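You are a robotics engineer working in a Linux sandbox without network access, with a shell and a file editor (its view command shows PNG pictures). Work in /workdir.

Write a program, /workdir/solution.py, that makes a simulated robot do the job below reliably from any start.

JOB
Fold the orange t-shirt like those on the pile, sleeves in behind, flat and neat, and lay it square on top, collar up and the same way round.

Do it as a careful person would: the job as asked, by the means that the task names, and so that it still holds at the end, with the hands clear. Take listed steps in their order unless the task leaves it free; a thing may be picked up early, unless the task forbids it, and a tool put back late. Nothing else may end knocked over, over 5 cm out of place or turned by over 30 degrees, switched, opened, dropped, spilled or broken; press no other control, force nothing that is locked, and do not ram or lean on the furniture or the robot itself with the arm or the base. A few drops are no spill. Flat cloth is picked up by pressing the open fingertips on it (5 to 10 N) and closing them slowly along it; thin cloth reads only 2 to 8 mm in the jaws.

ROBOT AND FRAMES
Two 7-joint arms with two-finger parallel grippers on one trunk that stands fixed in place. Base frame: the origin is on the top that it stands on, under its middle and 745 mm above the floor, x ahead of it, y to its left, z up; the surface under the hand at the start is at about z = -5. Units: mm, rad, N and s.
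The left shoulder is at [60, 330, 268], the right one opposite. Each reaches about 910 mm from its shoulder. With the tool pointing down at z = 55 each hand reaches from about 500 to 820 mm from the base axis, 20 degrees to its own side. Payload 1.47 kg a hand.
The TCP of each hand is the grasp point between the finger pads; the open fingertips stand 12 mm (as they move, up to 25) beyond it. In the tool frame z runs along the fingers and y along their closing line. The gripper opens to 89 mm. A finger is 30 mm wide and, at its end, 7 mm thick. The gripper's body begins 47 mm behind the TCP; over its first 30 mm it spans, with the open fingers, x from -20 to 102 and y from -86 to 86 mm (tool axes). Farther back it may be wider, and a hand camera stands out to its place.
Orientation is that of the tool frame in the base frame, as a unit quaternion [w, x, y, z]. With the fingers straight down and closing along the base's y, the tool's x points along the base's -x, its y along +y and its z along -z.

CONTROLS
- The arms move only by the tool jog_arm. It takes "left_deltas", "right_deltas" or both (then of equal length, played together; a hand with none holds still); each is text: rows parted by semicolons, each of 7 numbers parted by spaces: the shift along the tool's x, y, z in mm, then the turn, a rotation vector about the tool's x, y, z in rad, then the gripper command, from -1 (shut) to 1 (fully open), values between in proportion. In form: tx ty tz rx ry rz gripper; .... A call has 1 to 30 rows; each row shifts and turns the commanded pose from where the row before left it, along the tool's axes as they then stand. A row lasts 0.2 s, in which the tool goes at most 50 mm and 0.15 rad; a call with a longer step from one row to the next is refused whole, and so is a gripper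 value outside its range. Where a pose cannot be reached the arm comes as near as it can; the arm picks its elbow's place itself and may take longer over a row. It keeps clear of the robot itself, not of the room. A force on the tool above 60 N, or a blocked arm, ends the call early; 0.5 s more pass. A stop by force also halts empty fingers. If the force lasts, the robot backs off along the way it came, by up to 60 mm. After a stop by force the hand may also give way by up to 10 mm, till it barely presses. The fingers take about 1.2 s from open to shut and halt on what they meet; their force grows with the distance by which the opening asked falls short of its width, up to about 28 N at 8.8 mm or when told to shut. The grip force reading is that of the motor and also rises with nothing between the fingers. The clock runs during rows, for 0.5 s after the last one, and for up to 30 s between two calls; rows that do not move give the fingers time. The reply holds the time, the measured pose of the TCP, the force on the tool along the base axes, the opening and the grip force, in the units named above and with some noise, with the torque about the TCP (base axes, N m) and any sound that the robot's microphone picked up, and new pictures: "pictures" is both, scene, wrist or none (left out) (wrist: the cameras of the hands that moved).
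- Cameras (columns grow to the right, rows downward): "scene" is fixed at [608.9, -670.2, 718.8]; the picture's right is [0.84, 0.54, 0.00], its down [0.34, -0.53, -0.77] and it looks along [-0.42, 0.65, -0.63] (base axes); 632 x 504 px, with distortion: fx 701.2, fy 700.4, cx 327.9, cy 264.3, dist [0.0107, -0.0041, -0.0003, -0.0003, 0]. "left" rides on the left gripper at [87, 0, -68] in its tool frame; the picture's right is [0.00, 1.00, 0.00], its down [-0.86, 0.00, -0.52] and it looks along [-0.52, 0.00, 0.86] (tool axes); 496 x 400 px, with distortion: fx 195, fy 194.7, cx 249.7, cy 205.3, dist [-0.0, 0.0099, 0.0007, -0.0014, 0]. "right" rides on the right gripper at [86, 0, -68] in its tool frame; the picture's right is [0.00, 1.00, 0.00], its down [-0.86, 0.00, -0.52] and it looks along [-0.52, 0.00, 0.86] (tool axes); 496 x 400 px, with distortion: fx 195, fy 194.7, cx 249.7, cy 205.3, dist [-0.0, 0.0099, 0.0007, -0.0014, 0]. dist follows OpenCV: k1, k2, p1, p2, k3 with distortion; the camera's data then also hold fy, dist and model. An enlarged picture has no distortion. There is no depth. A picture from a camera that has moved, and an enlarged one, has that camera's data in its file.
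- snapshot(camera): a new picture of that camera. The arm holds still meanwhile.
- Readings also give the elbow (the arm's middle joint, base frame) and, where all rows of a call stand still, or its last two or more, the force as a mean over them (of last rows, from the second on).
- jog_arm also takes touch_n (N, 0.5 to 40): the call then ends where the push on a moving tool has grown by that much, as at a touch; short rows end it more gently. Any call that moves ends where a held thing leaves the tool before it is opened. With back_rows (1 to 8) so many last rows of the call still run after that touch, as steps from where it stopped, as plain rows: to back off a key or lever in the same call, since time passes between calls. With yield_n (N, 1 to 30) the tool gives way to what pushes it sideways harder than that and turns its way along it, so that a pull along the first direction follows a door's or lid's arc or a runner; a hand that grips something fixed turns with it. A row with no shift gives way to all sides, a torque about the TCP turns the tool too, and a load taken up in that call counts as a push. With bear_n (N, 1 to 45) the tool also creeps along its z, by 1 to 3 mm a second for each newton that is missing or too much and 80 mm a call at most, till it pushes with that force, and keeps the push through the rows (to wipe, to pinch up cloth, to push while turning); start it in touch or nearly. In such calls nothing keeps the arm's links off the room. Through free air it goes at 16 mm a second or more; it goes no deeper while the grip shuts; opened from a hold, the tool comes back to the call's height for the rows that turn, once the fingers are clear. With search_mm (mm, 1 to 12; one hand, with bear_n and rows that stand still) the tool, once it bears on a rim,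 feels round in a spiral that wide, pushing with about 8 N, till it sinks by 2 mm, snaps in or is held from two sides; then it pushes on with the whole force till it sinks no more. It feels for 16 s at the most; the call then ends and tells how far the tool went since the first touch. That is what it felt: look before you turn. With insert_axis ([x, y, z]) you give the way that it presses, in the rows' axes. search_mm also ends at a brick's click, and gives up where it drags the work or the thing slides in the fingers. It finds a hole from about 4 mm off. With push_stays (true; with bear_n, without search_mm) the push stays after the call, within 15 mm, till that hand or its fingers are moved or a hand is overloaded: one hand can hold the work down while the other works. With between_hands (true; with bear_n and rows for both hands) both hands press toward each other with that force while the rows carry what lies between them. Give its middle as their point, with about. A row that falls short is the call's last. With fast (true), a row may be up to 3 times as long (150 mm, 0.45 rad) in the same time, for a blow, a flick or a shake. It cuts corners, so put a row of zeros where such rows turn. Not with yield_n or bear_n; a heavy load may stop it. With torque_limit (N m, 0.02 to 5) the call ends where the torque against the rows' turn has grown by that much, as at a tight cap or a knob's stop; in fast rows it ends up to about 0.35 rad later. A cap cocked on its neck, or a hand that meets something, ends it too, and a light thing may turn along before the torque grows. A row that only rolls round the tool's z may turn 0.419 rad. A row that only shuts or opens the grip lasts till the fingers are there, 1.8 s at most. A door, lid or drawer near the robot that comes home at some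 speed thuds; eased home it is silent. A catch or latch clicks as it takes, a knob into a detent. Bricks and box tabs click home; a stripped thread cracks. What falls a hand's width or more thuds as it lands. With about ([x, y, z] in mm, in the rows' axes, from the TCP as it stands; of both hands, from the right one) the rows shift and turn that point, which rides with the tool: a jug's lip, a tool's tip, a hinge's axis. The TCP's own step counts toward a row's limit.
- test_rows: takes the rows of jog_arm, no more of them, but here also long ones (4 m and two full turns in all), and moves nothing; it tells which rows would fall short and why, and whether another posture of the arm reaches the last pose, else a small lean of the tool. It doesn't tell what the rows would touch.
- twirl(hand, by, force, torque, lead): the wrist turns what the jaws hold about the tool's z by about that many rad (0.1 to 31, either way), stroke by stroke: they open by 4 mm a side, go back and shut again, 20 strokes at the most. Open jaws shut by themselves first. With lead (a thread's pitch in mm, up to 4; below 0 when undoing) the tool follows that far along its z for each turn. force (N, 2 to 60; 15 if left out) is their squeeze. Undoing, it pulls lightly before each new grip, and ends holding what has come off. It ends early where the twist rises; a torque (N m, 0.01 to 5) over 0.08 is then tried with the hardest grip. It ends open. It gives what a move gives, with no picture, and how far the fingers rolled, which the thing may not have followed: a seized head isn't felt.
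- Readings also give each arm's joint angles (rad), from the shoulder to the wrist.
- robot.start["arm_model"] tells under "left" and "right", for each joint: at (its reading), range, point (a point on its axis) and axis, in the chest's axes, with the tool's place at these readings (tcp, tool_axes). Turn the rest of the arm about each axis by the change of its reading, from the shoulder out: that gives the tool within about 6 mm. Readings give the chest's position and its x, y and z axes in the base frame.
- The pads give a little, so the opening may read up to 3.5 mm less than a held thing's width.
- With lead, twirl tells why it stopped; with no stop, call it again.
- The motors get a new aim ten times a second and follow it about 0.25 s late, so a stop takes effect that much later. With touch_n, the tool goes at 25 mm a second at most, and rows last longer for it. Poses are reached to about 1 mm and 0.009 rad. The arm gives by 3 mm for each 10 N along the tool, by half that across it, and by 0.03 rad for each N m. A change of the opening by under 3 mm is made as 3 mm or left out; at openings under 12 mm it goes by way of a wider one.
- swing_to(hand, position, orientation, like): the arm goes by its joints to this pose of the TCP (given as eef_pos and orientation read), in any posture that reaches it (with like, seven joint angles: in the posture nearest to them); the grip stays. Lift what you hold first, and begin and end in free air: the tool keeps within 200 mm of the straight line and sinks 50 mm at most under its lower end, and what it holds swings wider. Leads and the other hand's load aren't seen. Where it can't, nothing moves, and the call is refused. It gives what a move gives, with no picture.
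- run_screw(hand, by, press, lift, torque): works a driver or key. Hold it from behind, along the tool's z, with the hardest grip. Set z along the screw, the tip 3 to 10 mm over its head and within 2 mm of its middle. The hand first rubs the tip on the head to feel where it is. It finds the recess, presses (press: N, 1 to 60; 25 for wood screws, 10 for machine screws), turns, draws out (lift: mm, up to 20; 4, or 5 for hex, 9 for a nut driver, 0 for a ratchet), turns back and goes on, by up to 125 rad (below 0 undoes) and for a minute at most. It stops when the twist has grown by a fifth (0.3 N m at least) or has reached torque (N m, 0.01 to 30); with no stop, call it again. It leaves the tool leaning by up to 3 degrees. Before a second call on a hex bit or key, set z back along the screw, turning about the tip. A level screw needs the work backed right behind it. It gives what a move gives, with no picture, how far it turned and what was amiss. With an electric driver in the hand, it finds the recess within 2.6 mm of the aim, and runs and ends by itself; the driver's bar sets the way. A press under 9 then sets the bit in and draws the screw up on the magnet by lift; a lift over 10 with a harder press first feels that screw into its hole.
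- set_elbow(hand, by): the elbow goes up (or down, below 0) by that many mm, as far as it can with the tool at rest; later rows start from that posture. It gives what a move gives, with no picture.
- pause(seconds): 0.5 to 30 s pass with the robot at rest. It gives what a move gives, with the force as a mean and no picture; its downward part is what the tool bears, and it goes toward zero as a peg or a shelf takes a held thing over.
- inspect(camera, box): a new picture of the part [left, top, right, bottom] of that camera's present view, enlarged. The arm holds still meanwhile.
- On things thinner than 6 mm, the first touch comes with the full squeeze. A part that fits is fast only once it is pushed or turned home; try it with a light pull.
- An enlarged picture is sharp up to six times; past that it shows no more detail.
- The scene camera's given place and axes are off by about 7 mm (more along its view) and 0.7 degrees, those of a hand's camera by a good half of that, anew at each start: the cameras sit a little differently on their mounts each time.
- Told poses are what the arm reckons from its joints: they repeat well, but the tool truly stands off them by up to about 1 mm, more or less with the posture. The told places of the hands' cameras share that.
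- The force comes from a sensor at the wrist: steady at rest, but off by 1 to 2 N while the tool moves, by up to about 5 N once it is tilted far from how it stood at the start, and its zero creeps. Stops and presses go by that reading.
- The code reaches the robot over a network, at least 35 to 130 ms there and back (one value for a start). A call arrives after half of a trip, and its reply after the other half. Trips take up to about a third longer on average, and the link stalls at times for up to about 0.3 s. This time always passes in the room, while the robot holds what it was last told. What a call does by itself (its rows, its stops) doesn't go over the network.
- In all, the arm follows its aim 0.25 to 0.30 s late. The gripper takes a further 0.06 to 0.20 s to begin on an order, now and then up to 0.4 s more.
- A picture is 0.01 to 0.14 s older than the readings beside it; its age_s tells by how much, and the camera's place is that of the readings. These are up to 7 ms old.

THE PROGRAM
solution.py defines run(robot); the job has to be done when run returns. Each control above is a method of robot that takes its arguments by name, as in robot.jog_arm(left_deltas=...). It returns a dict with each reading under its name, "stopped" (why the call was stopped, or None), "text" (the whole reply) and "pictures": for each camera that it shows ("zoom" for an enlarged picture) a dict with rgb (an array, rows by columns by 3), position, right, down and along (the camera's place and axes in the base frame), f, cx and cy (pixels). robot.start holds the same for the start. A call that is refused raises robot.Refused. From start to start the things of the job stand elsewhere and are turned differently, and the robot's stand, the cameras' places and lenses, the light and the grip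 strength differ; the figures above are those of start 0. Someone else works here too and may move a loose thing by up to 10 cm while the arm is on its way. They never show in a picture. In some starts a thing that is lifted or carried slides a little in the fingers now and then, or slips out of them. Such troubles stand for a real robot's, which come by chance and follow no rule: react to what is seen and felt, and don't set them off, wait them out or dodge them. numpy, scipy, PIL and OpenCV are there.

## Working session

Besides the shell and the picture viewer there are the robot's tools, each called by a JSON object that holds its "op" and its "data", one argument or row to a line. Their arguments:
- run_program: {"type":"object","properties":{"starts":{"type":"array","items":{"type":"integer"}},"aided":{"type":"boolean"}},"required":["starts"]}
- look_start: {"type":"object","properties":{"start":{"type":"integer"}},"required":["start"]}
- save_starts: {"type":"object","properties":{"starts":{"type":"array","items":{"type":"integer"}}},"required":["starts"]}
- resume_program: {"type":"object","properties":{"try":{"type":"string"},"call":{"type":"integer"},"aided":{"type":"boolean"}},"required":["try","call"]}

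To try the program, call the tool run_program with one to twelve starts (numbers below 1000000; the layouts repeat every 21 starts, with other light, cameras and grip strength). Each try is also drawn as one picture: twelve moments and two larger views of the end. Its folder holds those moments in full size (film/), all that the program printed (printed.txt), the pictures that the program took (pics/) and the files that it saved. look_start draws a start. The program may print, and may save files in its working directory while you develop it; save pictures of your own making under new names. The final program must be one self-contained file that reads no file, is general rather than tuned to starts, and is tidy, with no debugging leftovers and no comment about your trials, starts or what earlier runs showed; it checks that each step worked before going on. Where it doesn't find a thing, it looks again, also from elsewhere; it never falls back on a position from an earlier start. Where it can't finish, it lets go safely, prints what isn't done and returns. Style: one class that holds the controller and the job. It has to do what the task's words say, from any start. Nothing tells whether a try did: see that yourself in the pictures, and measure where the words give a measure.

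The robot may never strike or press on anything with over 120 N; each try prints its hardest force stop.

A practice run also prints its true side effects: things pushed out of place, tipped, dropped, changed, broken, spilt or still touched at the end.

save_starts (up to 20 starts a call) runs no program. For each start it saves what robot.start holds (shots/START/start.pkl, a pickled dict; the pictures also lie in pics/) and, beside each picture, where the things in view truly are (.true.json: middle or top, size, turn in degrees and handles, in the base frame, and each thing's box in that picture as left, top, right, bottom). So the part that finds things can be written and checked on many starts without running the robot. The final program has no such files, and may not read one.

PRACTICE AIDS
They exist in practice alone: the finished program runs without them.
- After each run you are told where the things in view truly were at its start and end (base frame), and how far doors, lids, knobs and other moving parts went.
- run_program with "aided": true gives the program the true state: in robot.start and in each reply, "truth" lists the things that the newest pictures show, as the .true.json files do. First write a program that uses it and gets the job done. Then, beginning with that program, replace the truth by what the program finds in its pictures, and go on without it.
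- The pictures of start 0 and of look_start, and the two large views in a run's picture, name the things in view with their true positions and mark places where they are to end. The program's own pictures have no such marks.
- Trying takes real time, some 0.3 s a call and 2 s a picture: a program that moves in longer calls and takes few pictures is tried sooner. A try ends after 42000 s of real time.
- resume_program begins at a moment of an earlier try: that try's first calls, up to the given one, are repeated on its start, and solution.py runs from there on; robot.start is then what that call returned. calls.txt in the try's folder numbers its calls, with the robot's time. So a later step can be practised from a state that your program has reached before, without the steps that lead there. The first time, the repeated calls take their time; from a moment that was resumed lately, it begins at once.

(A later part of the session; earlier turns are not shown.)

```bash
cd /workdir && cat src/e_job.py
```

```text
    def see_shirt(self, places, height=4.0):
        """Looks where the shirt should be, and on until all of it shows. Returns the last map."""
        for _ in range(4):
            cells, warmth = self.look(places, height)
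            outline = outline_of(cells, warmth > 0.45)
            if outline is None:
                outline = self.find_shirt(self.survey())
            elif depth_in(cv2.convexHull(places.astype(np.float32)), outline[::5]).min() > -35:
                break
            places = outline + 20 * unit(outline - centroid(outline))
        else:
            raise RuntimeError("the orange shirt does not come into full view")
        inside = depth_in(outline[::4], cells[::4, ::4].reshape(-1, 2)) > 6
        self.shirt = outline
        self.face_up = np.mean(warmth[::4, ::4].ravel()[inside] < 0.2) * area(outline) > 300
        return cells, warmth

    def find_shirt(self, shots):
        places, warmth = self.warmth(shots, np.array([200, 0]), 900, 10)
        outline = outline_of(places, warmth > 0.4)
        if outline is None:
            raise RuntimeError("no orange shirt is in sight")
        return outline

    def see_pile(self):
        """Measures the pile's top shirt. Its frame heads toward the collar: the curved end, away from the emblem."""
        for _ in range(4):
            places, warmth = self.look(to_base(self.pile, box(self.pile_half + 25)), self.pile_height - 10)
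            outline = outline_of(places, warmth < -0.3)
            if outline is None:
                self.find_pile(self.survey())
                continue
            pile, half = fit_box(outline, 0)
            shifted = norm(pile[:2] - self.pile[:2])
            pile, half = fit_box(outline, pile[2] + QUARTER * np.argmax(half))
            points, cells = to_frame(pile, outline), to_frame(pile, places)
            ends = points[np.abs(points[:, 1]) < 0.7 * half[1], 0]
            emblem = cells[(outside_box(cells, half) < -20) & (warmth > -0.15), 0]
            collar_ahead = np.ptp(ends[ends > 0]) - np.ptp(ends[ends < 0]) > np.mean([0, *emblem])
            self.pile, self.pile_half = pile + (0, 0, 0 if collar_ahead else np.pi), half + 3
            self.pile_shape = to_frame(self.pile, outline)
            if shifted < 30:
                return
        raise RuntimeError("the pile does not come into full view")

    # ---------------------------------------------------------------- planning

    def site_costs(self, frames, footprint, pairs, wanted):
        """What frames cost by their heading, by how a footprint lies in them, and roughly by the hands' reach."""
        middle, frames = centroid(footprint), frames[:, None]
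        cost = (5 * np.abs(wrap(frames[..., 2] - wanted)) + 0.02 * norm(to_base(frames, middle) - (380, 0)))[:, 0]
        for share, weight in ((1, 0.08), (0.8, 0.4), (0.5, 1.2)):
            ring = to_base(frames, along_outline(middle + share * (footprint - middle), 45))
            cost += (weight * cramp(self.on_table(ring) / 2 + 12) + 0.3 * cramp(self.to_things(ring))).sum(1)
        for pair in pairs:
            spots = to_base(frames, pair)
            reaches = norm(spots - self.shoulder[:, None, None, :2])
            left, right = cramp(np.minimum((reaches - 170) / 2, (820 - reaches) / 4))
            to_walls = np.min(self.walls[:, 2] - spots @ self.walls[:, :2].T, axis=2, initial=1e3)
            cost += np.minimum(left + right[:, ::-1], right + left[:, ::-1])[:, 0] / 2
            cost += cramp(np.minimum(to_walls - 60, norm(spots) - 85)).sum(1) / 2
        return cost

    def site(self, footprint, pairs, tests, wanted, known=()):
        """The cost and the frame of the place where a footprint lies freely and the arms have room for their jobs.

        The footprint and the pairs of places that the hands must reach together are given in that frame, which
        should head as wanted. Each test tells what one of the jobs costs in each of several frames.
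        """
        frames = mesh(np.arange(0, 700, 30.0), np.arange(-540, 541, 30.0), np.arange(32) * np.pi / 16).reshape(-1, 3)
        found = [(np.inf, None)]
        for count, spacing in ((30, 90), (90, 60), (40, 25), (40, 18), (30, 12), (30, 8), (30, 5)):
            if spacing < 50:
                leaders = np.repeat([frame for _, frame in found[:spacing // 3]], 30, axis=0)
                frames = leaders + self.random.normal(0, spacing, leaders.shape) * (1.3, 1.3, 0.006)
            rough, spots = self.site_costs(frames, footprint, pairs, wanted), to_base(frames[:, None], np.vstack(pairs))
            batch, known, best = list(known), (), found[0][0]
            rough[rough > best - 5] = np.inf
            if spacing < 50:
                rough += self.random.uniform(0, 60, len(rough))
            while len(batch) < count and np.isfinite(rough).any():
                batch.append(frames[rough.argmin()])
                rough[norm(spots - spots[rough.argmin()]).max(1) < spacing] = np.inf
            frames, batch = frames[rough < 400], np.reshape(batch, (-1, 3))
            cost = self.site_costs(batch, footprint, pairs, wanted)
            for test in tests:
                if len(batch):
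                    cost += test(batch)
                    cost, batch = cost[cost < best + 120], batch[cost < best + 120]
            found = sorted([*found, *zip(cost, batch)], key=lambda option: option[0])
        return found[0]

    def shape(self, folds):
        """The outline that the shirt should have after so many folds, in the frame of its hem."""
        half = self.pile_half[1] + 1
        if folds == 3:
            return along_outline(box((LENGTH / 4, half)) + (LENGTH / 4 - 20, 0), 4)
        outline = along_outline(SHIRT, 4)
        for side in (1, -1)[:folds]:
            outline = along_outline(outline[side * outline[:, 1] < half], 4)
        return outline

    def next_fold(self, folds, outline, frame):
        """The job that makes the next fold in a shirt that has some outline in the frame of its hem."""
        if folds == 2:
            return placed(frame, fold_down(outline))
        places = to_base(frame, outline)
        places -= np.maximum(places @ self.edges[:, :2].T - self.edges[:, 2] + 17, 0) @ self.edges[:, :2]
        return placed(frame, fold_side(to_frame(frame, places), SIDES[folds] * (self.pile_half[1] - 1)))

    def trial(self, job, leeway):
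        """The test for a site that plans a job, which is given as a function of the frame."""
        return lambda frames: [plan[0] for plan in self.assign([job(frame) for frame in frames], leeway)]

    def folding_site(self, arrival, known=()):
        """The cost and the frame of the best place to fold the shirt; arrival gives the job that lays it in a frame."""
        def departure(frames):
            packets = np.c_[to_base(frames, centroid(self.shape(3))), frames[:, 2] + np.pi]
            return np.minimum(self.tow_costs(packets, self.pile), 190)

        folds = [self.trial(partial(self.next_fold, count, self.shape(count)), 0.8) for count in range(3)]
        pairs = [CORNERS, CORNERS + (LENGTH + 50, 0), np.array([HEM, SLEEVE]), np.array([HEM, SLEEVE]) * (1, -1)]
        return self.site(SHIRT * (1.05, 1), pairs, [self.trial(arrival, 1.0), *folds, departure], self.pile[2] + np.pi, known)

    def staging_site(self, footprint, pair, arrival, onward, known=()):
        """The cost and the frame of the best place to lay the shirt face up, to be turned over onto the onward site."""
        tests = [arrival, self.trial(lambda frame: hang_by_hem(frame, to_base(frame, CORNERS), onward, True), 0.7)]
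        return self.site(footprint, [CORNERS, pair], tests, onward[2] + np.pi, known)

    def tow_routes(self, packet, goal, side, turn):
        """Ways to tow the folded shirt to a goal by one side: the cost, its frames, and how near the pile it is in each."""
        share, half = np.linspace(0, 1, 11)[:, None], self.pile_half
        out, tail = side * QUARTER, np.array([(along, -side * half[1]) for along in (-half[0], 0, half[0])])
        bends = [np.zeros(2)] + [length * toward(angle) for length in (120, 260) for angle in (0, 1.2, -1.2, 2.2, -2.2)]
        pull, push, run_up = (np.array(choices)[:, None] for choices in zip(*itertools.product(bends, bends, ([0], [70]))))
        first, final = to_base(packet, tail[1]), to_base(goal, tail[1] - (0, 6 * side))
        last = final - run_up * toward(goal[2] + out)
        path = ((1 - share) ** 3 * first + 3 * share * (1 - share) ** 2 * (first + turned(pull, packet[2] + out))
                + 3 * share ** 2 * (1 - share) * (last - turned(push, goal[2] + out)) + share ** 3 * last)
        angles = packet[2] + turn * np.r_[share[:, 0], 1]
        frames = np.insert(np.insert(path, len(share), final, axis=1) - turned(tail[1], angles), 2, angles, axis=2)
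        tails = to_base(frames[:, :, None], tail)
        steps = turned(np.diff(tails, axis=1), -(angles[1:, None] + angles[:-1, None]) / 2 - out)
        to_pile = self.to_pile(tails).min(2)
        cover = to_base(frames[:, 1:, None], along_outline(box((half[0], 70)) + tail[1] + (0, 70 * side), 50))
        room = np.minimum(self.to_stands(cover).min((1, 2)) - 15, self.on_table(tails[:, 1:]).min((1, 2)) + 15)
        pushed, skidded = np.maximum(-steps[..., 0], 0).sum((1, 2)), np.abs(steps[..., 1]).mean(2)
        cost = (2 * np.maximum(-room, 0) + 0.5 * pushed + 0.02 * np.abs(steps).sum((1, 2, 3))
                + dot(skidded, 0.08 + 0.6 * (to_pile[:, 1:] < 30)) + abs(turn) * (5 + 40 * np.mean(to_pile < 30, 1)))
        return zip(cost, frames, np.clip(1.5 - to_pile / 70, 0, 1))

    def tows(self, packets, goals, outline, variety):
        """For pairs of frames, the best plan to tow a folded shirt of some outline from the first to the second."""
        waist, costs, jobs = outline[np.abs(outline[:, 0] - 10) < 15, 1], [], []
        step_up = way((0, 0), self.pile_height + 2, 0)
        for (packet, goal), side in itertools.product(zip(*np.broadcast_arrays(packets, goals)), (1, -1)):
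            rise = np.vstack([scoop(side, (side * waist).max()), hoist(side, (side * waist).max())])
            least = wrap(goal[2] - packet[2])
            routes = sorted([*self.tow_routes(packet, goal, side, least),
                             *self.tow_routes(packet, goal, side, least - np.copysign(2 * np.pi, least))],
                            key=lambda route: route[0])
            for rank in range(variety):
                cost, frames, near = routes[rank + 200 * rank ** 3 // variety ** 3]
                beyond = np.r_[to_base(goal, (0, 5 * side)), frames[-1, 2]]
                costs.append(cost)
                jobs.append(np.vstack([placed(packet, rise[:-1]) + self.on_pile(packet[:2]) * step_up,
                                       [placed(frame, rise[-1]) for frame in frames] + np.outer(CLIMB * near, step_up),
                                       placed(beyond, rise[-2::-1]) + self.on_pile(goal[:2]) * step_up]))
        plans = self.assign([job[:, None] for job in jobs], 0)
        totals = np.add(costs, [plan[0] for plan in plans]).reshape(-1, 2 * variety)
        return [(row.min(), *plans[2 * variety * pair + row.argmin()][1:]) for pair, row in enumerate(totals)]

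    def tow_costs(self, packets, goals):
        return np.array([plan[0] for plan in self.tows(packets, goals, along_outline(box(self.pile_half), 10), 4)])

    # ---------------------------------------------------------------- handling cloth

    def on_pile(self, place):
        return self.to_pile(place) < -10

    def reach_for(self, plan):
        """Brings the hands over the places where a plan begins. Returns their tracks."""
        _, room, tracks = plan
        if room < -8:
            raise RuntimeError("the arms have no room for the next step")
        self.approach(tracks)
        self.under_way = tracks
        return tracks

    def take_hold(self, job, leeway):
        """Pinches the cloth where a job begins. Returns the rest of each hand's track."""
        job[:3, :, 2] += self.pile_height * self.on_pile(job[0, :, :2])
        tracks = self.reach_for(self.assign([job], leeway)[0])
        empty = list(tracks)
        for wider in (0, 12, 26):
            spots = {hand: tracks[hand][1] + way((0, 0), 0, 0, opening=wider) for hand in empty}
            self.move({hand: [raised(spot, spot[2] + 25), spot] for hand, spot in spots.items()}, step=30)
            self.move({hand: [spot] * 4 + [opened(spot, 0)] for hand, spot in spots.items()}, bear_n=7)
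            empty = [hand for hand in tracks if not self.holds(hand)]
            if not empty:
                return {hand: track[2:] for hand, track in tracks.items()}
            self.move({hand: [opened(self.state[hand], 26)] for hand in empty})
        raise RuntimeError("the fingers did not catch the cloth")

    def holds(self, hand):
        return 1.4 < self.read(hand, "opening") < 18

    def let_go(self):
        """Lays what the hands hold back by the way that they came, opens them and lifts them clear."""
        def try_move(tracks):
            try:
                self.move(tracks)
            except RuntimeError as trouble:
                print(f"While letting go: {trouble}.")

        if any(self.holds(hand) for hand in self.under_way):
            ways = {hand: subdivide(track[2:], 4) for hand, track in self.under_way.items()}
            nearest = np.argmin(sum(norm(ways[hand][:, :3] - self.state[hand][:3]) for hand in ways))
            try_move({hand: opened(ways[hand][max(nearest - 1, 0)::-1], self.state[hand][6]) for hand in ways})
        self.under_way = {}
        try_move({hand: [opened(state, max(state[6], 40))] for hand, state in enumerate(self.state)})
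        try_move({hand: [raised(state, HOVER + self.pile_height)] for hand, state in enumerate(self.state)})

    def attempt(self, step, *arguments):
        """Runs a step, and lets go safely if it fails. Tells whether it went through."""
        try:
            step(*arguments)
            return True
        except RuntimeError as trouble:
            print(f"Trouble in {step.__name__}: {trouble}.")
            self.let_go()
            return False

    # ---------------------------------------------------------------- the job

    def get_ready(self):
        """Finds the table, the pile and the shirt, and feels the heights of the first two."""
        shots = self.survey()
        self.read_room(shots)
        self.shirt = self.find_shirt(shots)
        places = mesh(np.arange(200, 600, 25.0), np.arange(-400, 401, 25.0)).reshape(-1, 2)
        free = np.min([self.on_table(places), self.to_things(places), -depth_in(self.shirt, places)], axis=0)
        level = self.touch(places[np.argmax(np.minimum(free, 130) - 0.1 * norm(places - (400, 0)))], 60, -25)
        self.table_z += level
        self.state = [self.read_state(hand) for hand in HANDS]
        self.read_room(shots)
        self.pile_height = self.touch(self.pile[:2], 90, 10)
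        self.see_pile()

    def lies_as(self, folds):
        """Whether the shirt, as last seen, lies as it should after so many folds. If so, its frame is kept."""
        shape = self.shape(folds)
        body = shape[np.abs(shape[:, 1]) < HEM[1] + 3]
        guess = self.frame + np.r_[centroid(self.shirt) - to_base(self.frame, centroid(shape)), 0]
        frame = fit_points(body, self.shirt, guess)
        missing = -depth_in(self.shirt, to_base(frame, body)).min()
        surplus = -depth_in(shape, to_frame(frame, self.shirt[::2])).min()
        if missing > 32 or surplus > 25 or self.face_up != (folds == 3):
            return False
        self.frame = frame
        return True

    def trail_out(self, site):
        """Draws the heap out by its most jutting tip. Returns its two ends, the one that was held first."""
        middle = centroid(self.shirt)
        tip = self.shirt[np.argmax(norm(self.shirt - middle))]
        inward = heading(middle - tip)
        spot, ends = tip + 12 * toward(inward), np.array([(440, 0), (10, 0)])
        tests = [self.trial(lambda frame: hang_by_ends(to_base(frame, ends), site), 2.0),
                 self.trial(partial(trail, spot, inward), 2.5)]
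        footprint = np.array([(-20, 0), (40, 100), (300, 70), (480, 0), (300, -70), (40, -100)])
        _, lane = self.site(footprint, [ends], tests, site[2] + QUARTER)
        self.move(self.take_hold(trail(spot, inward, lane), 2.5))
        self.see_shirt(to_base(lane, box((250, 140)) + (230, 0)))
        held = outermost(self.shirt, toward(lane[2]))
        return [held, self.shirt[np.argmax(norm(self.shirt - held))]]

    def free_hem(self, onward):
        """Hangs the shirt by two tips, and by others in turn, till they are the sleeves and the hem falls free."""
        tips, footprint = np.array([(320, 225), (320, -225)]), np.array([(0, 180), (300, 200), (300, -200), (0, -180)])
        arrival = self.trial(lambda frame: hang_by_ends(to_base(frame, tips), frame), 2.0)
        _, site = self.staging_site(footprint, tips, arrival, onward)
        self.frame, ends = site, self.trail_out(site)
        for exchanged in (1, 0, 1, 0):
            spots = np.array([end + 10 * unit(self.shirt[norm(self.shirt - end) < 40].mean(0) - end) for end in ends])
            arrival = self.trial(partial(hang_by_ends, spots), 2.5)
            if arrival([site])[0] > 20:
                self.frame = site = self.staging_site(footprint, tips, arrival, onward, [site])[1]
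            self.move(self.take_hold(hang_by_ends(spots, site), 2.5))
            self.see_shirt(to_base(site, [(-10, 200), (360, 260), (360, -260), (-10, -200)]))
            if find_hem(self.shirt, site[2]):
                self.face_up = True
                return
            ends = [outermost(self.shirt, toward(site[2] + 1.1 * side)) for side in (1, -1)]
            ends[exchanged] = outermost(self.shirt, -toward(site[2]))
        raise RuntimeError("the hem does not come free")

    def turn_over(self, hem, onward, onward_cost):
        """Lifts the shirt by its hem, shakes the sleeves down and lays it out: face down if it can, else face up."""
        cost, flip = np.inf, True
        if self.face_up:
            cost, site = self.folding_site(partial(hang_by_hem, *hem, flip=True), [onward])
        if cost > onward_cost + 50:
            arrival = self.trial(partial(hang_by_hem, *hem, flip=not self.face_up), 1.0)
            detour, stage = self.staging_site(SHIRT, CORNERS + (LENGTH + 50, 0), arrival, onward)
            if cost > onward_cost + detour + 20:
                site, flip = stage, not self.face_up
        tracks = self.take_hold(hang_by_hem(*hem, site, flip), 1.0)
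        self.frame = site
        self.move({hand: track[:-7] for hand, track in tracks.items()})
        self.move({hand: [track[-8] - way((0, 0), 70, 0), track[-8]] * 3 for hand, track in tracks.items()},
                  step=130, turn=0.38, fast=True)
        self.move({hand: track[-7:] for hand, track in tracks.items()})
        self.see_shirt(to_base(site, SHIRT))

    def spread(self):
        """Brings the shirt to lie flat on its face."""
        cost, onward = self.folding_site(lay_by_hem)
        self.see_shirt(self.shirt, 8)
        failures = 0
        for _ in range(8):
            hem = self.frame is not None and failures < 2 and find_hem(self.shirt, self.frame[2])
            if self.attempt(self.turn_over, hem, onward, cost) if hem else self.attempt(self.free_hem, onward):
                failures = 0
                if hem and self.lies_as(0):
                    return
            else:
                failures += 1
                self.see_shirt(self.shirt, 8)
        raise RuntimeError("the shirt does not come to lie flat on its face")

    def fold_once(self, folds):
        self.move(self.take_hold(self.next_fold(folds, to_frame(self.frame, self.shirt), self.frame), 0.8), step=35)

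    def fold(self):
        """Folds both sides in, and then the collar half over the hem half."""
        folds = 0
        for _ in range(6):
            self.attempt(self.fold_once, folds)
            self.see_shirt(to_base(self.frame, self.shape(folds + 1)), (8, 8, 14)[folds])
            if self.lies_as(folds + 1):
                folds += 1
            elif not self.lies_as(folds):
                break
            if folds == 3:
                return
        raise RuntimeError("a fold did not come out neatly")

    def packet(self):
        """The frame of the folded shirt, heading toward its collar."""
        return fit_box(self.shirt, self.frame[2] + np.pi)[0]

    def tow_plan(self, goal):
        return self.tows([self.packet()], goal, to_frame(self.packet(), self.shirt), 50)[0]

    def line_up(self):
        """Where the pile is hard to get at from where the folded shirt lies, tows it to a better place first."""
        direct, room, _ = self.tow_plan(self.pile)
        if direct > 100 or room < 0:
            tests = [partial(self.tow_costs, goals=self.pile), partial(self.tow_costs, self.packet())]
            cost, stage = self.site(box(self.pile_half), [np.zeros((2, 2)), box(self.pile_half)[::2]], tests, self.pile[2])
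            if cost < direct:
                self.attempt(self.tow, stage)
                self.see_shirt(to_base(stage, box(self.pile_half + 10)), 14)
                if not self.lies_as(3):
                    raise RuntimeError("the folded shirt came undone")

    def tow(self, goal):
        (hand, track), = self.reach_for(self.tow_plan(goal)).items()
        shut = np.argmin(track[:, 6]) + 1
        self.move({hand: track[1:shut]})
        if not self.holds(hand):
            raise RuntimeError("the fingers did not catch the folded shirt")
        try:
            self.move({hand: track[shut:]}, step=32)
        finally:
            self.frame[2] += self.state[hand][3] - track[0, 3]

    def stack(self):
        """Lays the folded shirt on the pile, and shifts it there till it lies square."""
        self.see_pile()
        self.line_up()
        for _ in range(4):
            self.attempt(self.tow, self.pile)
            cells, warmth = self.see_shirt(to_base(self.pile, box(self.pile_half + 10)), self.pile_height + 8)
            rim = outline_of(cells, (warmth > 0.45) | (warmth < -0.3))
            bare = to_frame(self.pile, rim[depth_in(self.shirt, rim) < -8])
            if not self.on_pile(centroid(self.shirt)):
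                self.see_shirt(self.shirt, 14)
            elif len(bare) > 30:
                back = fit_points(bare, self.pile_shape, np.zeros(3))
                self.pile = np.r_[to_base(self.pile, to_frame(back, np.zeros(2))), self.pile[2] - back[2]]
            if not self.lies_as(3):
                raise RuntimeError("the folded shirt came undone")
            points = to_frame(self.pile, self.shirt)
            overhang = np.r_[points.max(0) - self.pile_shape.max(0), self.pile_shape.min(0) - points.min(0)]
            if -18 < overhang.min() and overhang.max() < 15:
                return
        raise RuntimeError("the folded shirt does not come to lie square on the pile")

    def fold_and_stack(self):
        self.spread()
        self.fold()
        self.stack()

    def do_job(self):
        if not any(self.attempt(self.get_ready) for _ in range(3)):
            print("Not done: the shirt and the pile could not both be found, so nothing is folded.")
        elif not any(self.attempt(self.fold_and_stack) for _ in range(ROUNDS)):
            print("Not done: the orange shirt does not lie neatly folded on the pile.")
        else:
            print("Done: the orange shirt lies folded on the pile.")
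```

```bash
cd /workdir && cat src/z_dev.py dev/exp066.py dev/exp.py dev/build.sh dev/dr.sh dev/plan.py
```

```text
import pickle, os, sys, time, glob, traceback, json
class Tap:
    """counts and logs calls"""
    def __init__(s, robot):
        s.r = robot; s.start = robot.start; s.Refused = robot.Refused; s.n = 0; s.last = robot.start; s.t0 = time.time()
        s.out = open("log.txt", "w")
    def log(s, m): print(f"#{s.n} [{time.time()-s.t0:.0f}s t={s.last.get('t')}] {m}", file=s.out, flush=True)
    def __getattr__(s, name):
        def call(**kw):
            who = "<".join(f.name for f in traceback.extract_stack()[-2:-9:-1] if f.name not in ("command", "logged", "attempt"))[:40]
            s.n += 1
            try: r = getattr(s.r, name)(**kw)
            except s.Refused as e: s.log(f"REFUSED {name} {e}"); raise
            s.last = r
            if "left_joint angles" in r:
                f = lambda v: " ".join(f"{x:.0f}" for x in v)
                sh = [x[x.find("("):] for x in r["text"].split("\n") if "out of reach" in x]
                s.log(f"  {who} {'STOP '+r['stopped'] if r['stopped'] else ''} " + " | ".join(f"{f(r[h+'_eef_pos'])} o={r[h+'_opening']} F={f(r[h+'_contact_force'])} q={' '.join(f'{x:.1f}' for x in r[h+'_joint angles'])}" for h in NAMES) + (f" SHORT {sh}" if sh else ""))
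            return r
        return call
def tstr(r):
    for t in r.get("truth", []):
        if t["name"].startswith("orange"):
            return f"own={np.array(t['own_corners']).astype(int).tolist()} neck={np.array(t['neck']).astype(int).tolist()} open={t['lies_open']} top={t['top_z']}"
class Dev(ShirtFolder):
    k = 0
    def look(s, places, height=4.0, *a, **kw):
        out = super().look(places, height, *a, **kw); r = s.robot.last
        name = next(f.name for f in traceback.extract_stack()[-2::-1] if f.name not in ("see_shirt", "look"))
        s.k += 1; hand = min(HANDS, key=lambda h: norm(s.read_pose(h)[0] - r["pictures"]["zoom"]["position"]))
        pickle.dump(dict(pic=r["pictures"]["zoom"], truth=r.get("truth"), hand=hand, places=places, height=height, n=s.robot.n, t=r.get("t"),
                         state={k: v for k, v in s.__dict__.items() if k not in ("robot", "lens")}), open(f"{s.k:02d}_{name}.pkl", "wb"))
        s.robot.log(f"LOOK {s.k:02d}_{name} z={s.table_z:.1f} {tstr(r)}")
        return out
    def reach_for(s, plan):
        s.robot.log(f"HOLD room={plan[1]:.0f} cost={plan[0]:.0f} " + " ".join(f"{h}:{np.round(v[0,:2]).tolist()} yaw={v[0,3]:.1f} tilt={norm(v[0,4:6]):.2f},{norm(v[-1,4:6]):.2f} j3={v[0,7]:.1f}" for h, v in plan[2].items()))
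        return super().reach_for(plan)
    def site(s, *a):
        t0 = time.time(); out = super().site(*a); s.lastsite = out[1]
        s.robot.log(f"SITE {sys._getframe(1).f_code.co_name} cost={out[0]:.0f} {out[1].round(2)} {time.time()-t0:.0f}s"); return out
    def swing(s, hand, w):
        t = s.robot.last.get("t"); ok = super().swing(hand, w); d = np.abs(s.read(hand, "joint angles") - s.posture(hand, w)).max()
        if ok and d > 0.1: s.robot.log(f"POSTURE off by {d:.2f} wanted {s.posture(hand, w).round(1)}")
        return ok
    def command(s, control, **kw):
        try: super().command(control, **kw)
        finally:
            B = [s.body(h, s.read(h, "joint angles"), s.state[h][6]) for h in HANDS]; r = [B[0][1], B[1][1], room_between(B[0][0], B[1][0])]
            if min(r) < 0: s.robot.log(f"TIGHT {np.round(r)}")
    def lies_as(s, folds):
        shape = s.shape(folds); ok = super().lies_as(folds); body = shape[np.abs(shape[:, 1]) < HEM[1] + 3]
        frame = fit_points(body, s.shirt, s.frame + np.r_[centroid(s.shirt) - to_base(s.frame, centroid(shape)), 0])
        s.robot.log(f"LIES {folds} {ok} miss={-depth_in(s.shirt, to_base(frame, body)).min():.0f} sur={-depth_in(shape, to_frame(frame, s.shirt)).min():.0f} up={s.face_up} {frame.round(2)}")
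        return ok
    def attempt(s, step, *a):
        def logged(*a):
            try: step(*a)
            except RuntimeError as e: s.robot.log(f"TROUBLE {step.__name__}: {e}"); raise
        logged.__name__ = step.__name__
        if time.time() - s.robot.t0 > LIMIT: raise TimeoutError("dev limit")
        return super().attempt(logged, *a)
LIMIT = 4200
def run(robot):
    tap = Tap(robot); n = int(os.getcwd().split("start")[-1])
    try:
        if robot.start["t"] == 0: s = Exp(tap); s.vary(n); s.do_job()
        else:
            d = pickle.load(open(glob.glob(f"/workdir/runs/{RESUME[n]}*.pkl")[0], "rb"))
            s = Exp.__new__(Exp); s.__dict__.update(d["state"]); s.robot = tap; tap.n = d["n"]
            s.lens = [pickle.load(open("/workdir/shots/0/start.pkl", "rb"))["pictures"][h] for h in NAMES]
            s.resumed(n)
    except Exception as e:
        tap.log("FAILED " + traceback.format_exc()); print("failed:", repr(e)[:150])
RESUME = {187: "063_start187/09", 176: "063_start176/11", 173: "063_start173/10", 170: "063_start170/09"}; ROUNDS = 1
RUN = int(os.getcwd().split("/")[-1][:3]) if "runs" in os.getcwd() else int(os.environ.get("RUN", 0))
P = dict(grip=15, slack=0, taut=9, low=12, out=38, rise=90, widest=64, tilt=.42)
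PLAN = {66: dict(slack=6, draw=35, grip=12)}
P.update(PLAN.get(RUN, {}))
def scoop2(side, half, along):
    track = []; tilt = P["tilt"]; widest = P["widest"]; deep = (widest - 20) * np.cos(tilt) - 11
    for share in np.linspace(0, 1, 9):
        o = widest + (20 - widest) * share
        short = 55 - np.sqrt(55 ** 2 - (o / 2 - 8.6) ** 2)
        inward = -10 + (10 + deep) * share + o / 2 * np.cos(tilt) + short * np.sin(tilt)
        height = max((o / 2 + 6) * np.sin(tilt), 9 - o / 2 * np.sin(tilt)) - short * np.cos(tilt)
        track.append(way((along, side * (half - inward)), height, 0, (0, -tilt * side), o))
    return np.array([raised(track[0], HOVER)] + track + [opened(track[-1], 0)])
def lift_across(packet, outline, goal, step_up):
    grip, up, down = P["grip"], [], []
    chest = outline[np.abs(outline[:, 0] - grip) < 15, 1]
    for side in (1, -1):
        sc = scoop2(side, (side * chest).max(), grip)
        at = lambda d, z, o=0, x=0: sc[-1] + way((x, side * d), z, 0, opening=o)
        up.append([*sc, at(0, 15), at(0, 40), *[at(-P["slack"], step_up + P["rise"])] * 4])
        down.append([at(-P["slack"], step_up + P["rise"], 0, -P["draw"]), at(-P["slack"], step_up + 50, 0, -P["draw"]), at(0, step_up + 22, 0, -10), at(P["taut"], step_up + P["low"] - 6),
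                     *(at(P["taut"] + d, step_up + P["low"] - 4 + z, 30) for d, z in ((0, 0), (P["out"], 0), (P["out"], 60)))])
    up, down = placed(packet, np.stack(up, 1)), placed(np.r_[goal[:2], wrap(goal[2], packet[2])], np.stack(down, 1))
    job = carry(up, down)
    return job, np.clip((np.arange(len(job)) - 11) / 2, 0, 2.5)
class Exp(Dev):
    def vary(s, n): pass
    def across(s):
        job, leeway = lift_across(s.packet(), to_frame(s.packet(), s.shirt), s.pile, s.pile_height + 2)
        plan = min([s.assign([job], leeway)[0] for _ in range(3)], key=lambda p: p[0])
        tracks = s.reach_for(plan)
        s.robot.log(f"ends {[(t[-4] - job[-4, k]).round(2) for k, t in enumerate(tracks.values())]}")
        s.move({h: t[1:11] for h, t in tracks.items()})
        s.move({h: t[11:17] for h, t in tracks.items()}, step=32, pictures="both")
        s.move({h: t[17:] for h, t in tracks.items()}, step=32)
    def resumed(s, n):
        s.see_pile(); s.across()
        s.see_shirt(to_base(s.pile, box(s.pile_half + 10)), s.pile_height + 8)
RESUME = {187: "063_start187/09", 176: "063_start176/11", 173: "063_start173/10", 170: "063_start170/09"}; ROUNDS = 1
RUN = int(os.getcwd().split("/")[-1][:3]) if "runs" in os.getcwd() else int(os.environ.get("RUN", 0))
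P = dict(grip=15, slack=0, taut=9, low=12, out=38, rise=90, widest=64, tilt=.42)
P.update(slack=6, draw=35, grip=12, short=55, h=30)
PLAN = {}
P.update(PLAN.get(RUN, {}))
def scoop2(side, half, along):
    track = []; tilt = P["tilt"]; widest = P["widest"]; deep = (widest - 20) * np.cos(tilt) - 11
    for share in np.linspace(0, 1, 9):
        o = widest + (20 - widest) * share
        short = 55 - np.sqrt(55 ** 2 - (o / 2 - 8.6) ** 2)
        inward = -10 + (10 + deep) * share + o / 2 * np.cos(tilt) + short * np.sin(tilt)
        height = max((o / 2 + 6) * np.sin(tilt), 9 - o / 2 * np.sin(tilt)) - short * np.cos(tilt)
        track.append(way((along, side * (half - inward)), height, 0, (0, -tilt * side), o))
    return np.array([raised(track[0], HOVER)] + track + [opened(track[-1], 0)])
def lift_across(packet, outline, goal, step_up):
    grip, up, down = P["grip"], [], []
    chest = outline[np.abs(outline[:, 0] - grip) < 15, 1]
    for side in (1, -1):
        sc = scoop2(side, (side * chest).max(), grip)
        at = lambda d, z, o=0, x=0: sc[-1] + way((x, side * d), z, 0, opening=o)
        up.append([*sc, at(0, 15), at(0, 40), *[at(-P["slack"], step_up + P["rise"])] * 4])
        down.append([at(-P["slack"], step_up + P["rise"], 0, -P["draw"]), at(-P["slack"], step_up + 50, 0, -P["draw"]), at(0, step_up + 22, 0, -10), at(P["taut"], step_up + P["low"] - 6),
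                     *(at(P["taut"] + d, step_up + P["low"] - 4 + z, 30) for d, z in ((0, 0), (P["out"], 0), (P["out"], 60)))])
        d = np.array(down[-1]); off = way((0, P["short"]), 0, 0)
        if side == 1: down[-1] = np.vstack([d, d[-1:].repeat(6, 0)]) + off
        else: down[-1] = np.vstack([d[:4] + off, d[3:4].repeat(3, 0) + off, d[3] + off + way((0, 0), P["h"], 0), d[3] + way((0, 8), P["h"], 0), d[3:]])
    up, down = placed(packet, np.stack(up, 1)), placed(np.r_[goal[:2], wrap(goal[2], packet[2])], np.stack(down, 1))
    job = carry(up, down)
    return job, np.clip((np.arange(len(job)) - 11) / 2, 0, 2.5)
class Exp(Dev):
    def vary(s, n): pass
    def across(s):
        job, leeway = lift_across(s.packet(), to_frame(s.packet(), s.shirt), s.pile, s.pile_height + 2)
        plan = min([s.assign([job], leeway)[0] for _ in range(3)], key=lambda p: p[0])
        tracks = s.reach_for(plan)
        s.robot.log(f"ends {[(t[-4] - job[-4, k]).round(2) for k, t in enumerate(tracks.values())]}")
        s.move({h: t[1:11] for h, t in tracks.items()})
        s.move({h: t[11:17] for h, t in tracks.items()}, step=32, pictures="both")
        s.move({h: t[17:] for h, t in tracks.items()}, step=32)
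    def resumed(s, n):
        s.see_pile(); s.across()
        s.see_shirt(to_base(s.pile, box(s.pile_half + 10)), s.pile_height + 8)
#!/bin/bash
cd /workdir; cat src/[a-y]_*.py src/z_dev.py dev/exp.py > solution.py; python3 -m py_compile solution.py; rm -rf __pycache__
cd /workdir; dev/build.sh; python3 dev/dry.py $@ 2>&1 | grep -v "^Done" | uniq | cut -c1-220 | tail -60; cd /tmp/mock; for i in ${@:-$(seq 0 19)}; do grep -H "WHY.*=" start$i/log.txt | sed 's/.log.txt.*WHY//' | head -4; done
import sys,os;os.environ['OMP_NUM_THREADS']=os.environ['OPENBLAS_NUM_THREADS']='1';sys.path.insert(0,'/workdir/dev')
from lib import *
SRC="".join(open(f).read() for f in sorted(glob.glob('/workdir/src/[a-y]_*.py')))
for ab in os.environ.get('SUB','').split('||'):
    if ab: a,b=ab.split('=>');assert a in SRC,a;SRC=SRC.replace(a,b)
exec(SRC)
exec(open('/workdir/dev/why.py').read())
ROOMS=pickle.load(open('/workdir/runs/rooms.pkl','rb'))
def room(i):
    s=ShirtFolder(R0(pickle.load(open(f'/workdir/shots/{i%21}/start.pkl','rb'))));s.random=np.random.default_rng(i);i%=21
    for k in('edges','walls','heap'): setattr(s,k,ROOMS[i][k])
    s.pile=np.r_[BLUE[i][:2],np.radians(BLUE[i][3]+90)];s.pile_half=np.array([110,90.]);return s
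def canvas(s):
    im=np.full((280,400,3),255,np.uint8)
    def px(p): p=np.asarray(p);return np.c_[(800-p[:,1])/4,(880-p[:,0])/4].astype(np.int32)
    P=mesh(880-4*np.arange(280.),800-4*np.arange(400.));im[np.minimum(s.on_table(P),s.to_things(P))<0]=190
    im[(s.walls[:,2]-P@s.walls[:,:2].T).min(-1)<0]=(90,140,90)
    def draw(p,c,closed=True): cv2.polylines(im,[px(p)],closed,c,1,cv2.LINE_AA)
    draw(to_base(s.pile,[(0,0),(110,0)]),(255,0,0))
    return im,draw
def TOWS(s,F,draw):
    s.frame=F;s.shirt=to_base(F,s.shape(3));out=[]
    def tow(goal):
        out.extend(s.tows([s.packet()],goal,to_frame(s.packet(),s.shirt),50));s.shirt=to_base(goal,along_outline(box(s.pile_half),2));s.frame=goal+(0,0,np.pi)
    s.tow=tow;s.see_shirt=lambda *a:0;s.lies_as=lambda k:True
    d=s.tow_costs([s.packet()],s.pile)[0];t0=time.time();s.line_up();print(f'   direct {d:.0f} cpu {time.time()-t0:.0f}')
    if out: draw(s.shirt,(200,0,200));draw(list(out[0][2].values())[0],(200,0,200),False)
    tow(s.pile);return out
def one(i):
    s=room(i);t0=time.time()
    c,F=s.folding_site(lay_by_hem);t1=time.time();im,draw=canvas(s)
    P=[s.assign([lay_by_hem(F)])[0]]+[s.assign([s.next_fold(k,s.shape(k),F)],.8)[0] for k in range(3)]+TOWS(s,F,draw)
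    draw(to_base(F,SHIRT),(0,120,255));(h,t),=P[-1][2].items();draw(t,(0,160,0),False)
    for w in t[14:26]: draw(w[:2]+80*unit(w[4:6])+np.outer((110,-110),toward(w[3])),(100,200,100))
    print(i,F.round(1),f'cost {c:.0f} cpu {t1-t0:.0f} clear {s.to_things(to_base(F,along_outline(SHIRT,10))).min():.0f}',*[f'{p[1]:.0f}/{p[0]:.0f}' for p in P],*[f'\n     {k} '+why(s,p[2]) for k,p in enumerate(P) if p[1]<5],flush=True)
    return im
if __name__=='__main__':
  import multiprocessing as mp
  L=list(map(int,sys.argv[1:])) or range(20)
  mont(mp.Pool(2).map(one,L,1),'/workdir/dev/m.png',5,labels=list(map(str,L)))
```

```bash
cd /workdir && cat dev/lib.py dev/why.py dev/two2.py dev/dry.py dev/mock.py dev/ed.py dev/fin.py dev/res.py; ls runs | tail -30
```

```text
import sys,glob,pickle,time,json;sys.path.insert(0,'/workdir/dev')
from mont import mont
import numpy as np,cv2
exec("".join(open(f).read() for f in sorted(glob.glob('/workdir/src/[a-y]_*.py'))))
np.set_printoptions(precision=2,suppress=True,linewidth=170)
def survey(i): return pickle.load(open(glob.glob(f'/workdir/runs/02[01]_start{i}/survey.pkl')[0],'rb'))
class R0:
    class Refused(Exception): pass
    def __init__(s,st): s.start=st
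BLUE={0:(241,-515,27,-67),1:(278,181,30,96),2:(429,-591,22,-36),3:(309,326,31,117),4:(256,-481,23,-92),5:(474,326,30,53),6:(487,-557,27,-73),7:(462,403,30,84),8:(317,396,26,100),9:(277,-471,30,-102),10:(300,305,24,130),11:(349,539,29,96),12:(238,121,28,92),13:(351,439,22,99),14:(394,403,24,75),15:(443,-270,31,-24),16:(62,-570,25,-103),17:(369,-346,23,-97),18:(178,-85,22,-98),19:(286,157,27,116)}
import textwrap
_src=open('/workdir/src/c_arm.py').read()
_b=textwrap.dedent(_src[_src.index("    def body("):_src.index("    def sweep(")])
_b=_b[:_b.index("    return centres,")].replace("def body","def body_terms")+"    return centres,[g-RADII for g in gaps],np.concatenate([200*np.minimum(joints-self.model_range[hand,:,0],self.model_range[hand,:,1]-joints)-16,100*joints[...,5:6]+3],-1)\n"
exec(_b)
def why(s,tr):
    hands=np.array(list(tr));job=np.stack(list(tr.values()),1);got={}
    def body(h,j,o): got['t']=body_terms(s,h,j,o);got['q']=j;return got['t'][0],np.full(j.shape[:-1],999.)
    s.body=body;_,lean=s.sweep(hands,job);del s.body;ln=norm(s.lean(hands,job)-job)
    c,gaps,lim=got['t'];T=len(c);o=[]
    for n,g in zip(['table','pile','own','other','foot','bracket','mast']+['wall']*len(s.walls)+['lim','lock','lean','edge'],gaps+[lim,np.where(lean<lim.min(-1)-.1,lean,99)[...,None],(35-35*(ln/(np.where(np.minimum.accumulate(job[...,6])>0,.17,.55)+.25*(len(job)<30)))**1.5)[...,None],(s.on_table(job[...,:2])+job[...,2])[...,None]]):
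        for i,h in enumerate(hands):
            t,b=np.unravel_index(g[:,i].argmin(),g[:,i].shape);o.append((g[:,i].min(),f"{'LR'[h]}:{n}{b}@{t}/{T}"))
    if len(hands)==2:
        g=norm(c[:,0,:,None]-c[:,1,None])-RADII[:,None]-RADII;k=np.unravel_index(g.argmin(),g.shape);o.append((g.min(),f"arms{k[1]}-{k[2]}@{k[0]}/{T}"))
        o.append((s.to_stands(np.linspace(job[:,0,:2],job[:,1,:2],7)).min()+25,'cloth'))
    return " ".join(f"{n}={v:.0f}" for v,n in sorted(o)[:4] if v<20)
import sys;sys.path.insert(0,'/workdir/dev')
from plan import *
G=float(sys.argv[1])
def down(side,half=90):
    L=G+108
    t=[way((G-L*r**2*.95,side*(half-24)),50+r*L,0,(0,-.42*side)) for r in (1,.75,.5,.25,.05)]
    return np.array([t[0]+way((0,0),25,0)]+t+[t[-1]+way((0,side*d),z,0,opening=26) for d,z in((0,3),(35,3),(35,50))])
def one(i):
    s=room(i);job=placed(s.pile,np.stack([down(1),down(-1)],1));R=s.random;best=(1e9,)
    for first in HANDS:
      for flips in itertools.product((0,1),(0,1)):
        hands=np.array([first,1-first]);j=job.copy();mid=(j[...,3]-s.azimuth(hands,j)).mean(0);j[...,3]+=np.pi*(np.floor(-mid/np.pi)+flips)
        mu=np.zeros((2,6));sd=np.ones((2,6))*(.4,.3,.3,.3,.3,.6)
        for it in range(8):
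            X=mu+sd*R.normal(size=(60,2,6));v=np.repeat(j[:,None],60,1);w=np.clip((j[:,0,2]-60)/150,0,1)[:,None,None,None];w[-1]=0
            v[...,3]+=X[...,0];v[...,4:6]+=X[...,1:3]*(1-w)+X[...,3:5]*w;v[...,7]=X[...,5];H=np.tile(hands,(60,1))
            c,r=s.sweep(H,v);lv=s.lean(H,v);lv2=s.lean(H,lv);rr=np.c_[r.min(0),room_between(c[:,:,0],c[:,:,1]).min(0),(100*(1.3-norm(lv2[...,4:6]))).min(0)]
            cost=cramp(rr).sum(1)+10*(X[...,:5]**2).sum((1,2));k=np.argsort(cost)[:10];mu=X[k].mean(0);sd=.5*sd+.5*X[k].std(0)
            if cost[k[0]]<best[0]: best=(cost[k[0]],rr[k[0]],hands,lv[:,k[0]],X[k[0]],v[:,k[0]])
            if it==2 and cost[k[0]]>best[0]+300: break
    c,rr,hands,lv,X,v=best
    print(i,f"{c:.0f}",rr.round(),hands,'lay tilt',turned(lv[5,:,4:6],-s.pile[2]).round(1).tolist(),'hang',turned(lv[1,:,4:6],-s.pile[2]).round(1).tolist(),'yaw',X[:,0].round(1),flush=True)
import multiprocessing as mp
mp.Pool(2).map(one,range(20),1)
"""dry run of the job's motions with ideal cloth"""
import sys,os;os.environ['OMP_NUM_THREADS']=os.environ['OPENBLAS_NUM_THREADS']='1';sys.path.insert(0,'/workdir/dev')
from lib import *
import mock,traceback
exec(open('/workdir/solution.py').read())
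ROOMS=pickle.load(open('/workdir/runs/rooms.pkl','rb'))
exec(open('/workdir/dev/why.py').read())
class Dry(Exp):
    def reach_for(s,plan):
        if plan[0]>25: s.robot.log('WHY '+sys._getframe(2).f_code.co_name+' '+why(s,plan[2]))
        s.drawn.append((s.shirt,plan[2]))
        return super().reach_for(plan)
    def approach(s,tracks):
        try: super().approach(tracks)
        except RuntimeError as e:
            L=e.__traceback__.tb_next.tb_frame.f_locals;P=L['postures'];n=L['count']
            print(s.i,'NOWAY final',*[f.round() for f in L['final']]);d=dijkstra(L['costs'],indices=0)[:-1].reshape(n,n);print(' reach',np.isfinite(d).any(1)*1,np.isfinite(d).any(0)*1)
            for h in HANDS:
                print(' ',h,P[h][0],P[h][1],s.body(h,P[h],40)[1].round())
                r=s.swing_rooms(h,P).min(0);print('   from',r[0,:,0].round(),'to goal',r[:,1].max(-1).round())
            raise SystemError
    def survey(s):
        super().survey()
        return [(h,r['pictures'][NAMES[h]]) for r in survey(s.i) for h in HANDS]
    def read_room(s,shots):
        for k in('edges','walls','pile','pile_half'): setattr(s,k,ROOMS[s.i][k])
        for k in('mount','white'): setattr(s,k,np.array([ROOMS[s.i][k][h] for h in NAMES]))
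        s.fake=ROOMS[s.i]['heap'];s.up=False
    def move(s,tracks,**k):
        if 'touch_n' in k:
            (h,t),=tracks.items();t[0][2]=0 if t[0][2]<0 else 40;super().move(tracks);raise RuntimeError('touch')
        super().move(tracks,**k)
    def look(s,places,height=4):
        fr=sys._getframe(2);who=fr.f_code.co_name;L=fr.f_locals;P=np.r_[BLUE[s.i][:2],np.radians(BLUE[s.i][3]+90)]
        if who=='trail_out': s.fake=to_base(s.lastsite,[(0,0),(60,-30),(300,-40),(470,0),(300,50),(60,90),(60,30)])
        elif who=='free_hem': s.fake=to_base(L['site'],[(0,159),(0,-159),(240,-160),(290,-230),(290,230),(240,160)]);s.up=True
        elif who=='turn_over': s.fake=to_base(L['site'],SHIRT[::-1]);s.up=s.up!=L['flip']
        elif who=='fold': s.fake=places;s.up=L['folds']==2
        elif who=='line_up': s.fake=to_base(L['stage'],box((109,90)))
        elif who=='stack' and sys._getframe(1).f_code.co_name=='see_shirt': s.fake=to_base(P,box((109,90)))
        def warmth(shots,centre,half,height):
            cells=centre+mesh(*[np.linspace(-half,half,500)]*2);w=np.zeros((500,500),np.float32)
            def fill(p,v): cv2.fillPoly(w,[((p-centre+half)*499/2/half).round().astype(np.int32)[:,::-1]],v)
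            fill(to_base(P,[(107,87),(-107,87),(-107,-87),(107,-87),(107,-45),(95,0),(107,45)]),-.6);fill(s.fake,1)
            if s.up: fill(centroid(s.fake)+box((20,20)),0)
            return cells,w
        s.warmth=warmth;out=ShirtFolder.look(s,places,height);del s.warmth;return out
def one(n):
    os.makedirs(f'/tmp/mock/start{n}',exist_ok=True);os.chdir(f'/tmp/mock/start{n}')
    m=mock.Mock(n);m.nw=8;s=Dry(Tap(m));s.i=n%21;s.vary(n);s.drawn=[];t0=time.time()
    try: s.do_job()
    except SystemError: pass
    P=np.array(m.path);B=[s.body(h,P[:,1+7*h:8+7*h],P[:,15+h]) for h in HANDS];r=np.array([B[0][1],B[1][1],room_between(B[0][0],B[1][0])])
    print(n,'t',m.st['t'],'calls',m.n,'cpu',round(time.time()-t0),'rooms',*[l.split('room=')[1].split()[0]+'/'+l.split('cost=')[1].split()[0] for l in open('log.txt') if 'HOLD' in l],'sites',*[l.split('cost=')[1].split()[0] for l in open('log.txt') if 'SITE' in l],'least',r.min(1).round(),P[r.argmin(1),0],flush=True)
    im=np.full((280,400,3),255,np.uint8)
    def px(p): p=np.asarray(p);return np.c_[(800-p[:,1])/4,(880-p[:,0])/4].astype(np.int32)
    P=mesh(880-4*np.arange(280.),800-4*np.arange(400.));im[np.minimum(s.on_table(P),s.to_things(P))<0]=190
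    im[(s.walls[:,2]-P@s.walls[:,:2].T).min(-1)<0]=(90,140,90)
    def draw(p,c,closed=True): cv2.polylines(im,[px(p)],closed,c,1,cv2.LINE_AA)
    draw(to_base(s.pile,[(0,0),(110,0)]),(255,0,0))
    for k,(o,t) in enumerate(s.drawn):
        if k<3 or k in(len(s.drawn)-1,len(s.drawn)-4): draw(o,[(0,0,0),(200,200,0),(200,0,200),(0,120,255)][min(k,3)])
    for h,t in (t if s.drawn else {}).items():
        draw(t,(0,160,0),False)
        for w in t[14:26]: draw(w[:2]+80*unit(w[4:6])+np.outer((110,-110),toward(w[3])),(100,200,100))
    return im
if __name__=='__main__':
    import multiprocessing as mp
    L=list(map(int,sys.argv[1:])) or range(20)
    mont(mp.Pool(2).map(one,L,1),'/workdir/dev/m.png',5,labels=list(map(str,L)))
"""dry run: kinematic stand-in that returns canned pictures"""
import sys,os,pickle,json,copy,runpy,numpy as np
from scipy.spatial.transform import Rotation as Rot
sys.path.insert(0,'/workdir/dev')
import base
class Mock:
    class Refused(Exception): pass
    def __init__(s,n):
        s.start=pickle.load(open(f'/workdir/shots/{n%21}/start.pkl','rb'))
        s.start['truth']=json.load(open(f'/workdir/shots/{n%21}/pics/000_scene.true.json'))['things']
        s.st=copy.deepcopy(s.start)
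        base.truth(s.st)['own_corners']=[[470,100,0],[400,140,0],[400,-100,290],[400,-200,0]] if n<21 else [[470,100,0],[400,140,0],[420,160,0],[400,-200,0]]
        s.k={h:base.Kin(s.start['arm_model'][h],np.array(s.start['chest position'])) for h in base.HANDS};s.q={h:np.array(s.start[h+'_joint angles']) for h in base.HANDS};s.n=0;s.path=[]
    def check(s,poses):
        for h,(p,R) in poses.items():
            s.q[h],e=s.k[h].ik(p,R,s.q[h],1.0);s.st[h+'_joint angles']=list(s.q[h])
            if e>0.01 and s.warn!=(s.n,h): s.warn=(s.n,h);print('call',s.n,h,'unreachable',p.round(),s.q[h].round(2))
        s.path.append([s.n,*s.q['left'],*s.q['right'],s.st['left_opening'],s.st['right_opening']])
    warn=None
    def R(s,h): q=s.st[h+'_orientation'];return Rot.from_quat([*q[1:],q[0]]).as_matrix()
    def set(s,h,p,R):
        q=Rot.from_matrix(R).as_quat();s.st[h+'_orientation']=[q[3],*q[:3]];s.st[h+'_eef_pos']=list(map(float,p))
        pic=s.st['pictures'][h];pic['position']=p+R@[87,0,-68];pic['right']=R[:,1];pic['down']=R@[-.857,0,-.515];pic['along']=R@[-.515,0,.857]
    def out(s): return copy.deepcopy(s.st)
    def fake(s,own,neck): t=base.truth(s.st);t['own_corners']=own;t['neck']=neck
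    def jog_arm(s,**k):
        s.n+=1;tr={}
        for h in('left','right'):
            if h+'_deltas' in k:
                p,R=np.array(s.st[h+'_eef_pos']),s.R(h);rows=k[h+'_deltas'].split(';');assert len(rows)<=30
                for r in rows:
                    v=np.array(r.split(),float);m=3 if k.get('fast') else 1
                    assert np.linalg.norm(v[:3])<=50*m and abs(v[6])<=1,v
                    assert np.linalg.norm(v[3:6])<=.15*m or (np.abs(v[[0,1,2,3,4]]).max()==0 and abs(v[5])<.419),v
                    p=p+R@v[:3];R=R@Rot.from_rotvec(v[3:6]).as_matrix();tr.setdefault(h,[]).append((p,R))
                s.set(h,p,R);s.st[h+'_opening']=max(4.5,(v[6]+1)*44.5)
        for i in range(len(rows)): s.check({h:t[i] for h,t in tr.items()})
        s.st['t']=round(s.st['t']+.5+.2*len(rows),1);return s.out()
    def swing_to(s,hand,position,orientation,like=None):
        s.n+=1
        for q in np.linspace(s.q[hand],like,20): s.q[hand]=q;s.check({})
        s.check({hand:(np.array(position),Rot.from_quat([*orientation[1:],orientation[0]]).as_matrix())});s.st['t']=round(s.st['t']+2,1)
        s.set(hand,np.array(position),Rot.from_quat([*orientation[1:],orientation[0]]).as_matrix());return s.out()
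    def snapshot(s,camera): return s.out()
    def pause(s,seconds): return s.out()
    def inspect(s,camera,box): o=s.out();o['pictures']['zoom']=o['pictures'][camera];return o
if __name__=='__main__':
    for n in sys.argv[1:]:
        os.makedirs(f'/tmp/mock/start{n}',exist_ok=True);os.chdir(f'/tmp/mock/start{n}')
        m=Mock(int(n));runpy.run_path('/workdir/solution.py')['run'](m);print(n,'ok',m.st['t'])
def sub(f,a,b):
    f='/workdir/'+f;s=open(f).read();assert a in s,a;open(f,'w').write(s.replace(a,b))
def span(f,a,b,new):
    f='/workdir/'+f;s=open(f).read();i=s.index(a);j=s.index(b,i+1) if b else len(s);open(f,'w').write(s[:i]+new+s[j:])
"""final views in the pile's measured frame"""
import sys;sys.path.insert(0,'/workdir/dev')
from show import *
def fin(f,size=400):
    d,s=load(f);fr=s.pile
    im,px,d,s=top(f,size,170,fr[2],fr[:2],55)
    cv2.polylines(im,[px(to_base(fr,box(s.pile_half)))],True,(255,255,255),1)
    for t in d['truth'] or []:
        if t['name'].startswith('orange'):
            cv2.putText(im,f"th {t['top_z']-s.table_z-42:.0f} mid {t['centre'][2]-s.table_z-42:.0f}",(130,size-8),0,.5,(0,0,0),1)
            for p in px(np.array(t['corners'])[:,:2]): cv2.circle(im,tuple(map(int,p)),3,(0,255,255),-1)
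    return im
if __name__=='__main__':
    F=files(sys.argv[1]);mont([fin(f) for f in F]+[cv2.resize(cv2.imread(g),(400,320)) for g in sys.argv[2:]],'/workdir/dev/m.png',5,labels=[f.split('/')[-2][:4]+label(f) for f in F]+[g[5:] for g in sys.argv[2:]])
"""python3 dev/res.py RUN start : a resumed experiment on the mock"""
import sys,os;os.environ['RUN']=sys.argv[1];sys.path.insert(0,'/workdir/dev')
from lib import *
import mock
exec(open('/workdir/solution.py').read())
n=int(sys.argv[2]);d=pickle.load(open(glob.glob(f"/workdir/runs/{RESUME[n]}*.pkl")[0],"rb"))
os.makedirs('/tmp/mock/r',exist_ok=True);os.chdir('/tmp/mock/r')
class M(Exp):
    def see_shirt(s,places,h=4): s.shirt=along_outline(places,2)
    def see_pile(s): pass
s=M.__new__(M);s.__dict__.update(d['state']);print('call',d['n'])
m=mock.Mock(n);m.st.update({k:v for k,v in s.reading.items() if k!='pictures'});m.q={h:np.array(s.reading[h+'_joint angles']) for h in NAMES};s.robot=Tap(m)
try: s.resumed(n)
finally: print(open('log.txt').read())
051_start157
052_start157
053_start156
054_start156
055_start156
056_start156
057_start156
058_start156
059_start156
060_start156
061_start0
061_start4
063_start169
063_start170
063_start171
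063_start173
063_start176
063_start178
063_start180
063_start182
063_start183
063_start184
063_start186
063_start187
064_start176
065_start176
066_start176
067_start176
piles.pkl
rooms.pkl
```

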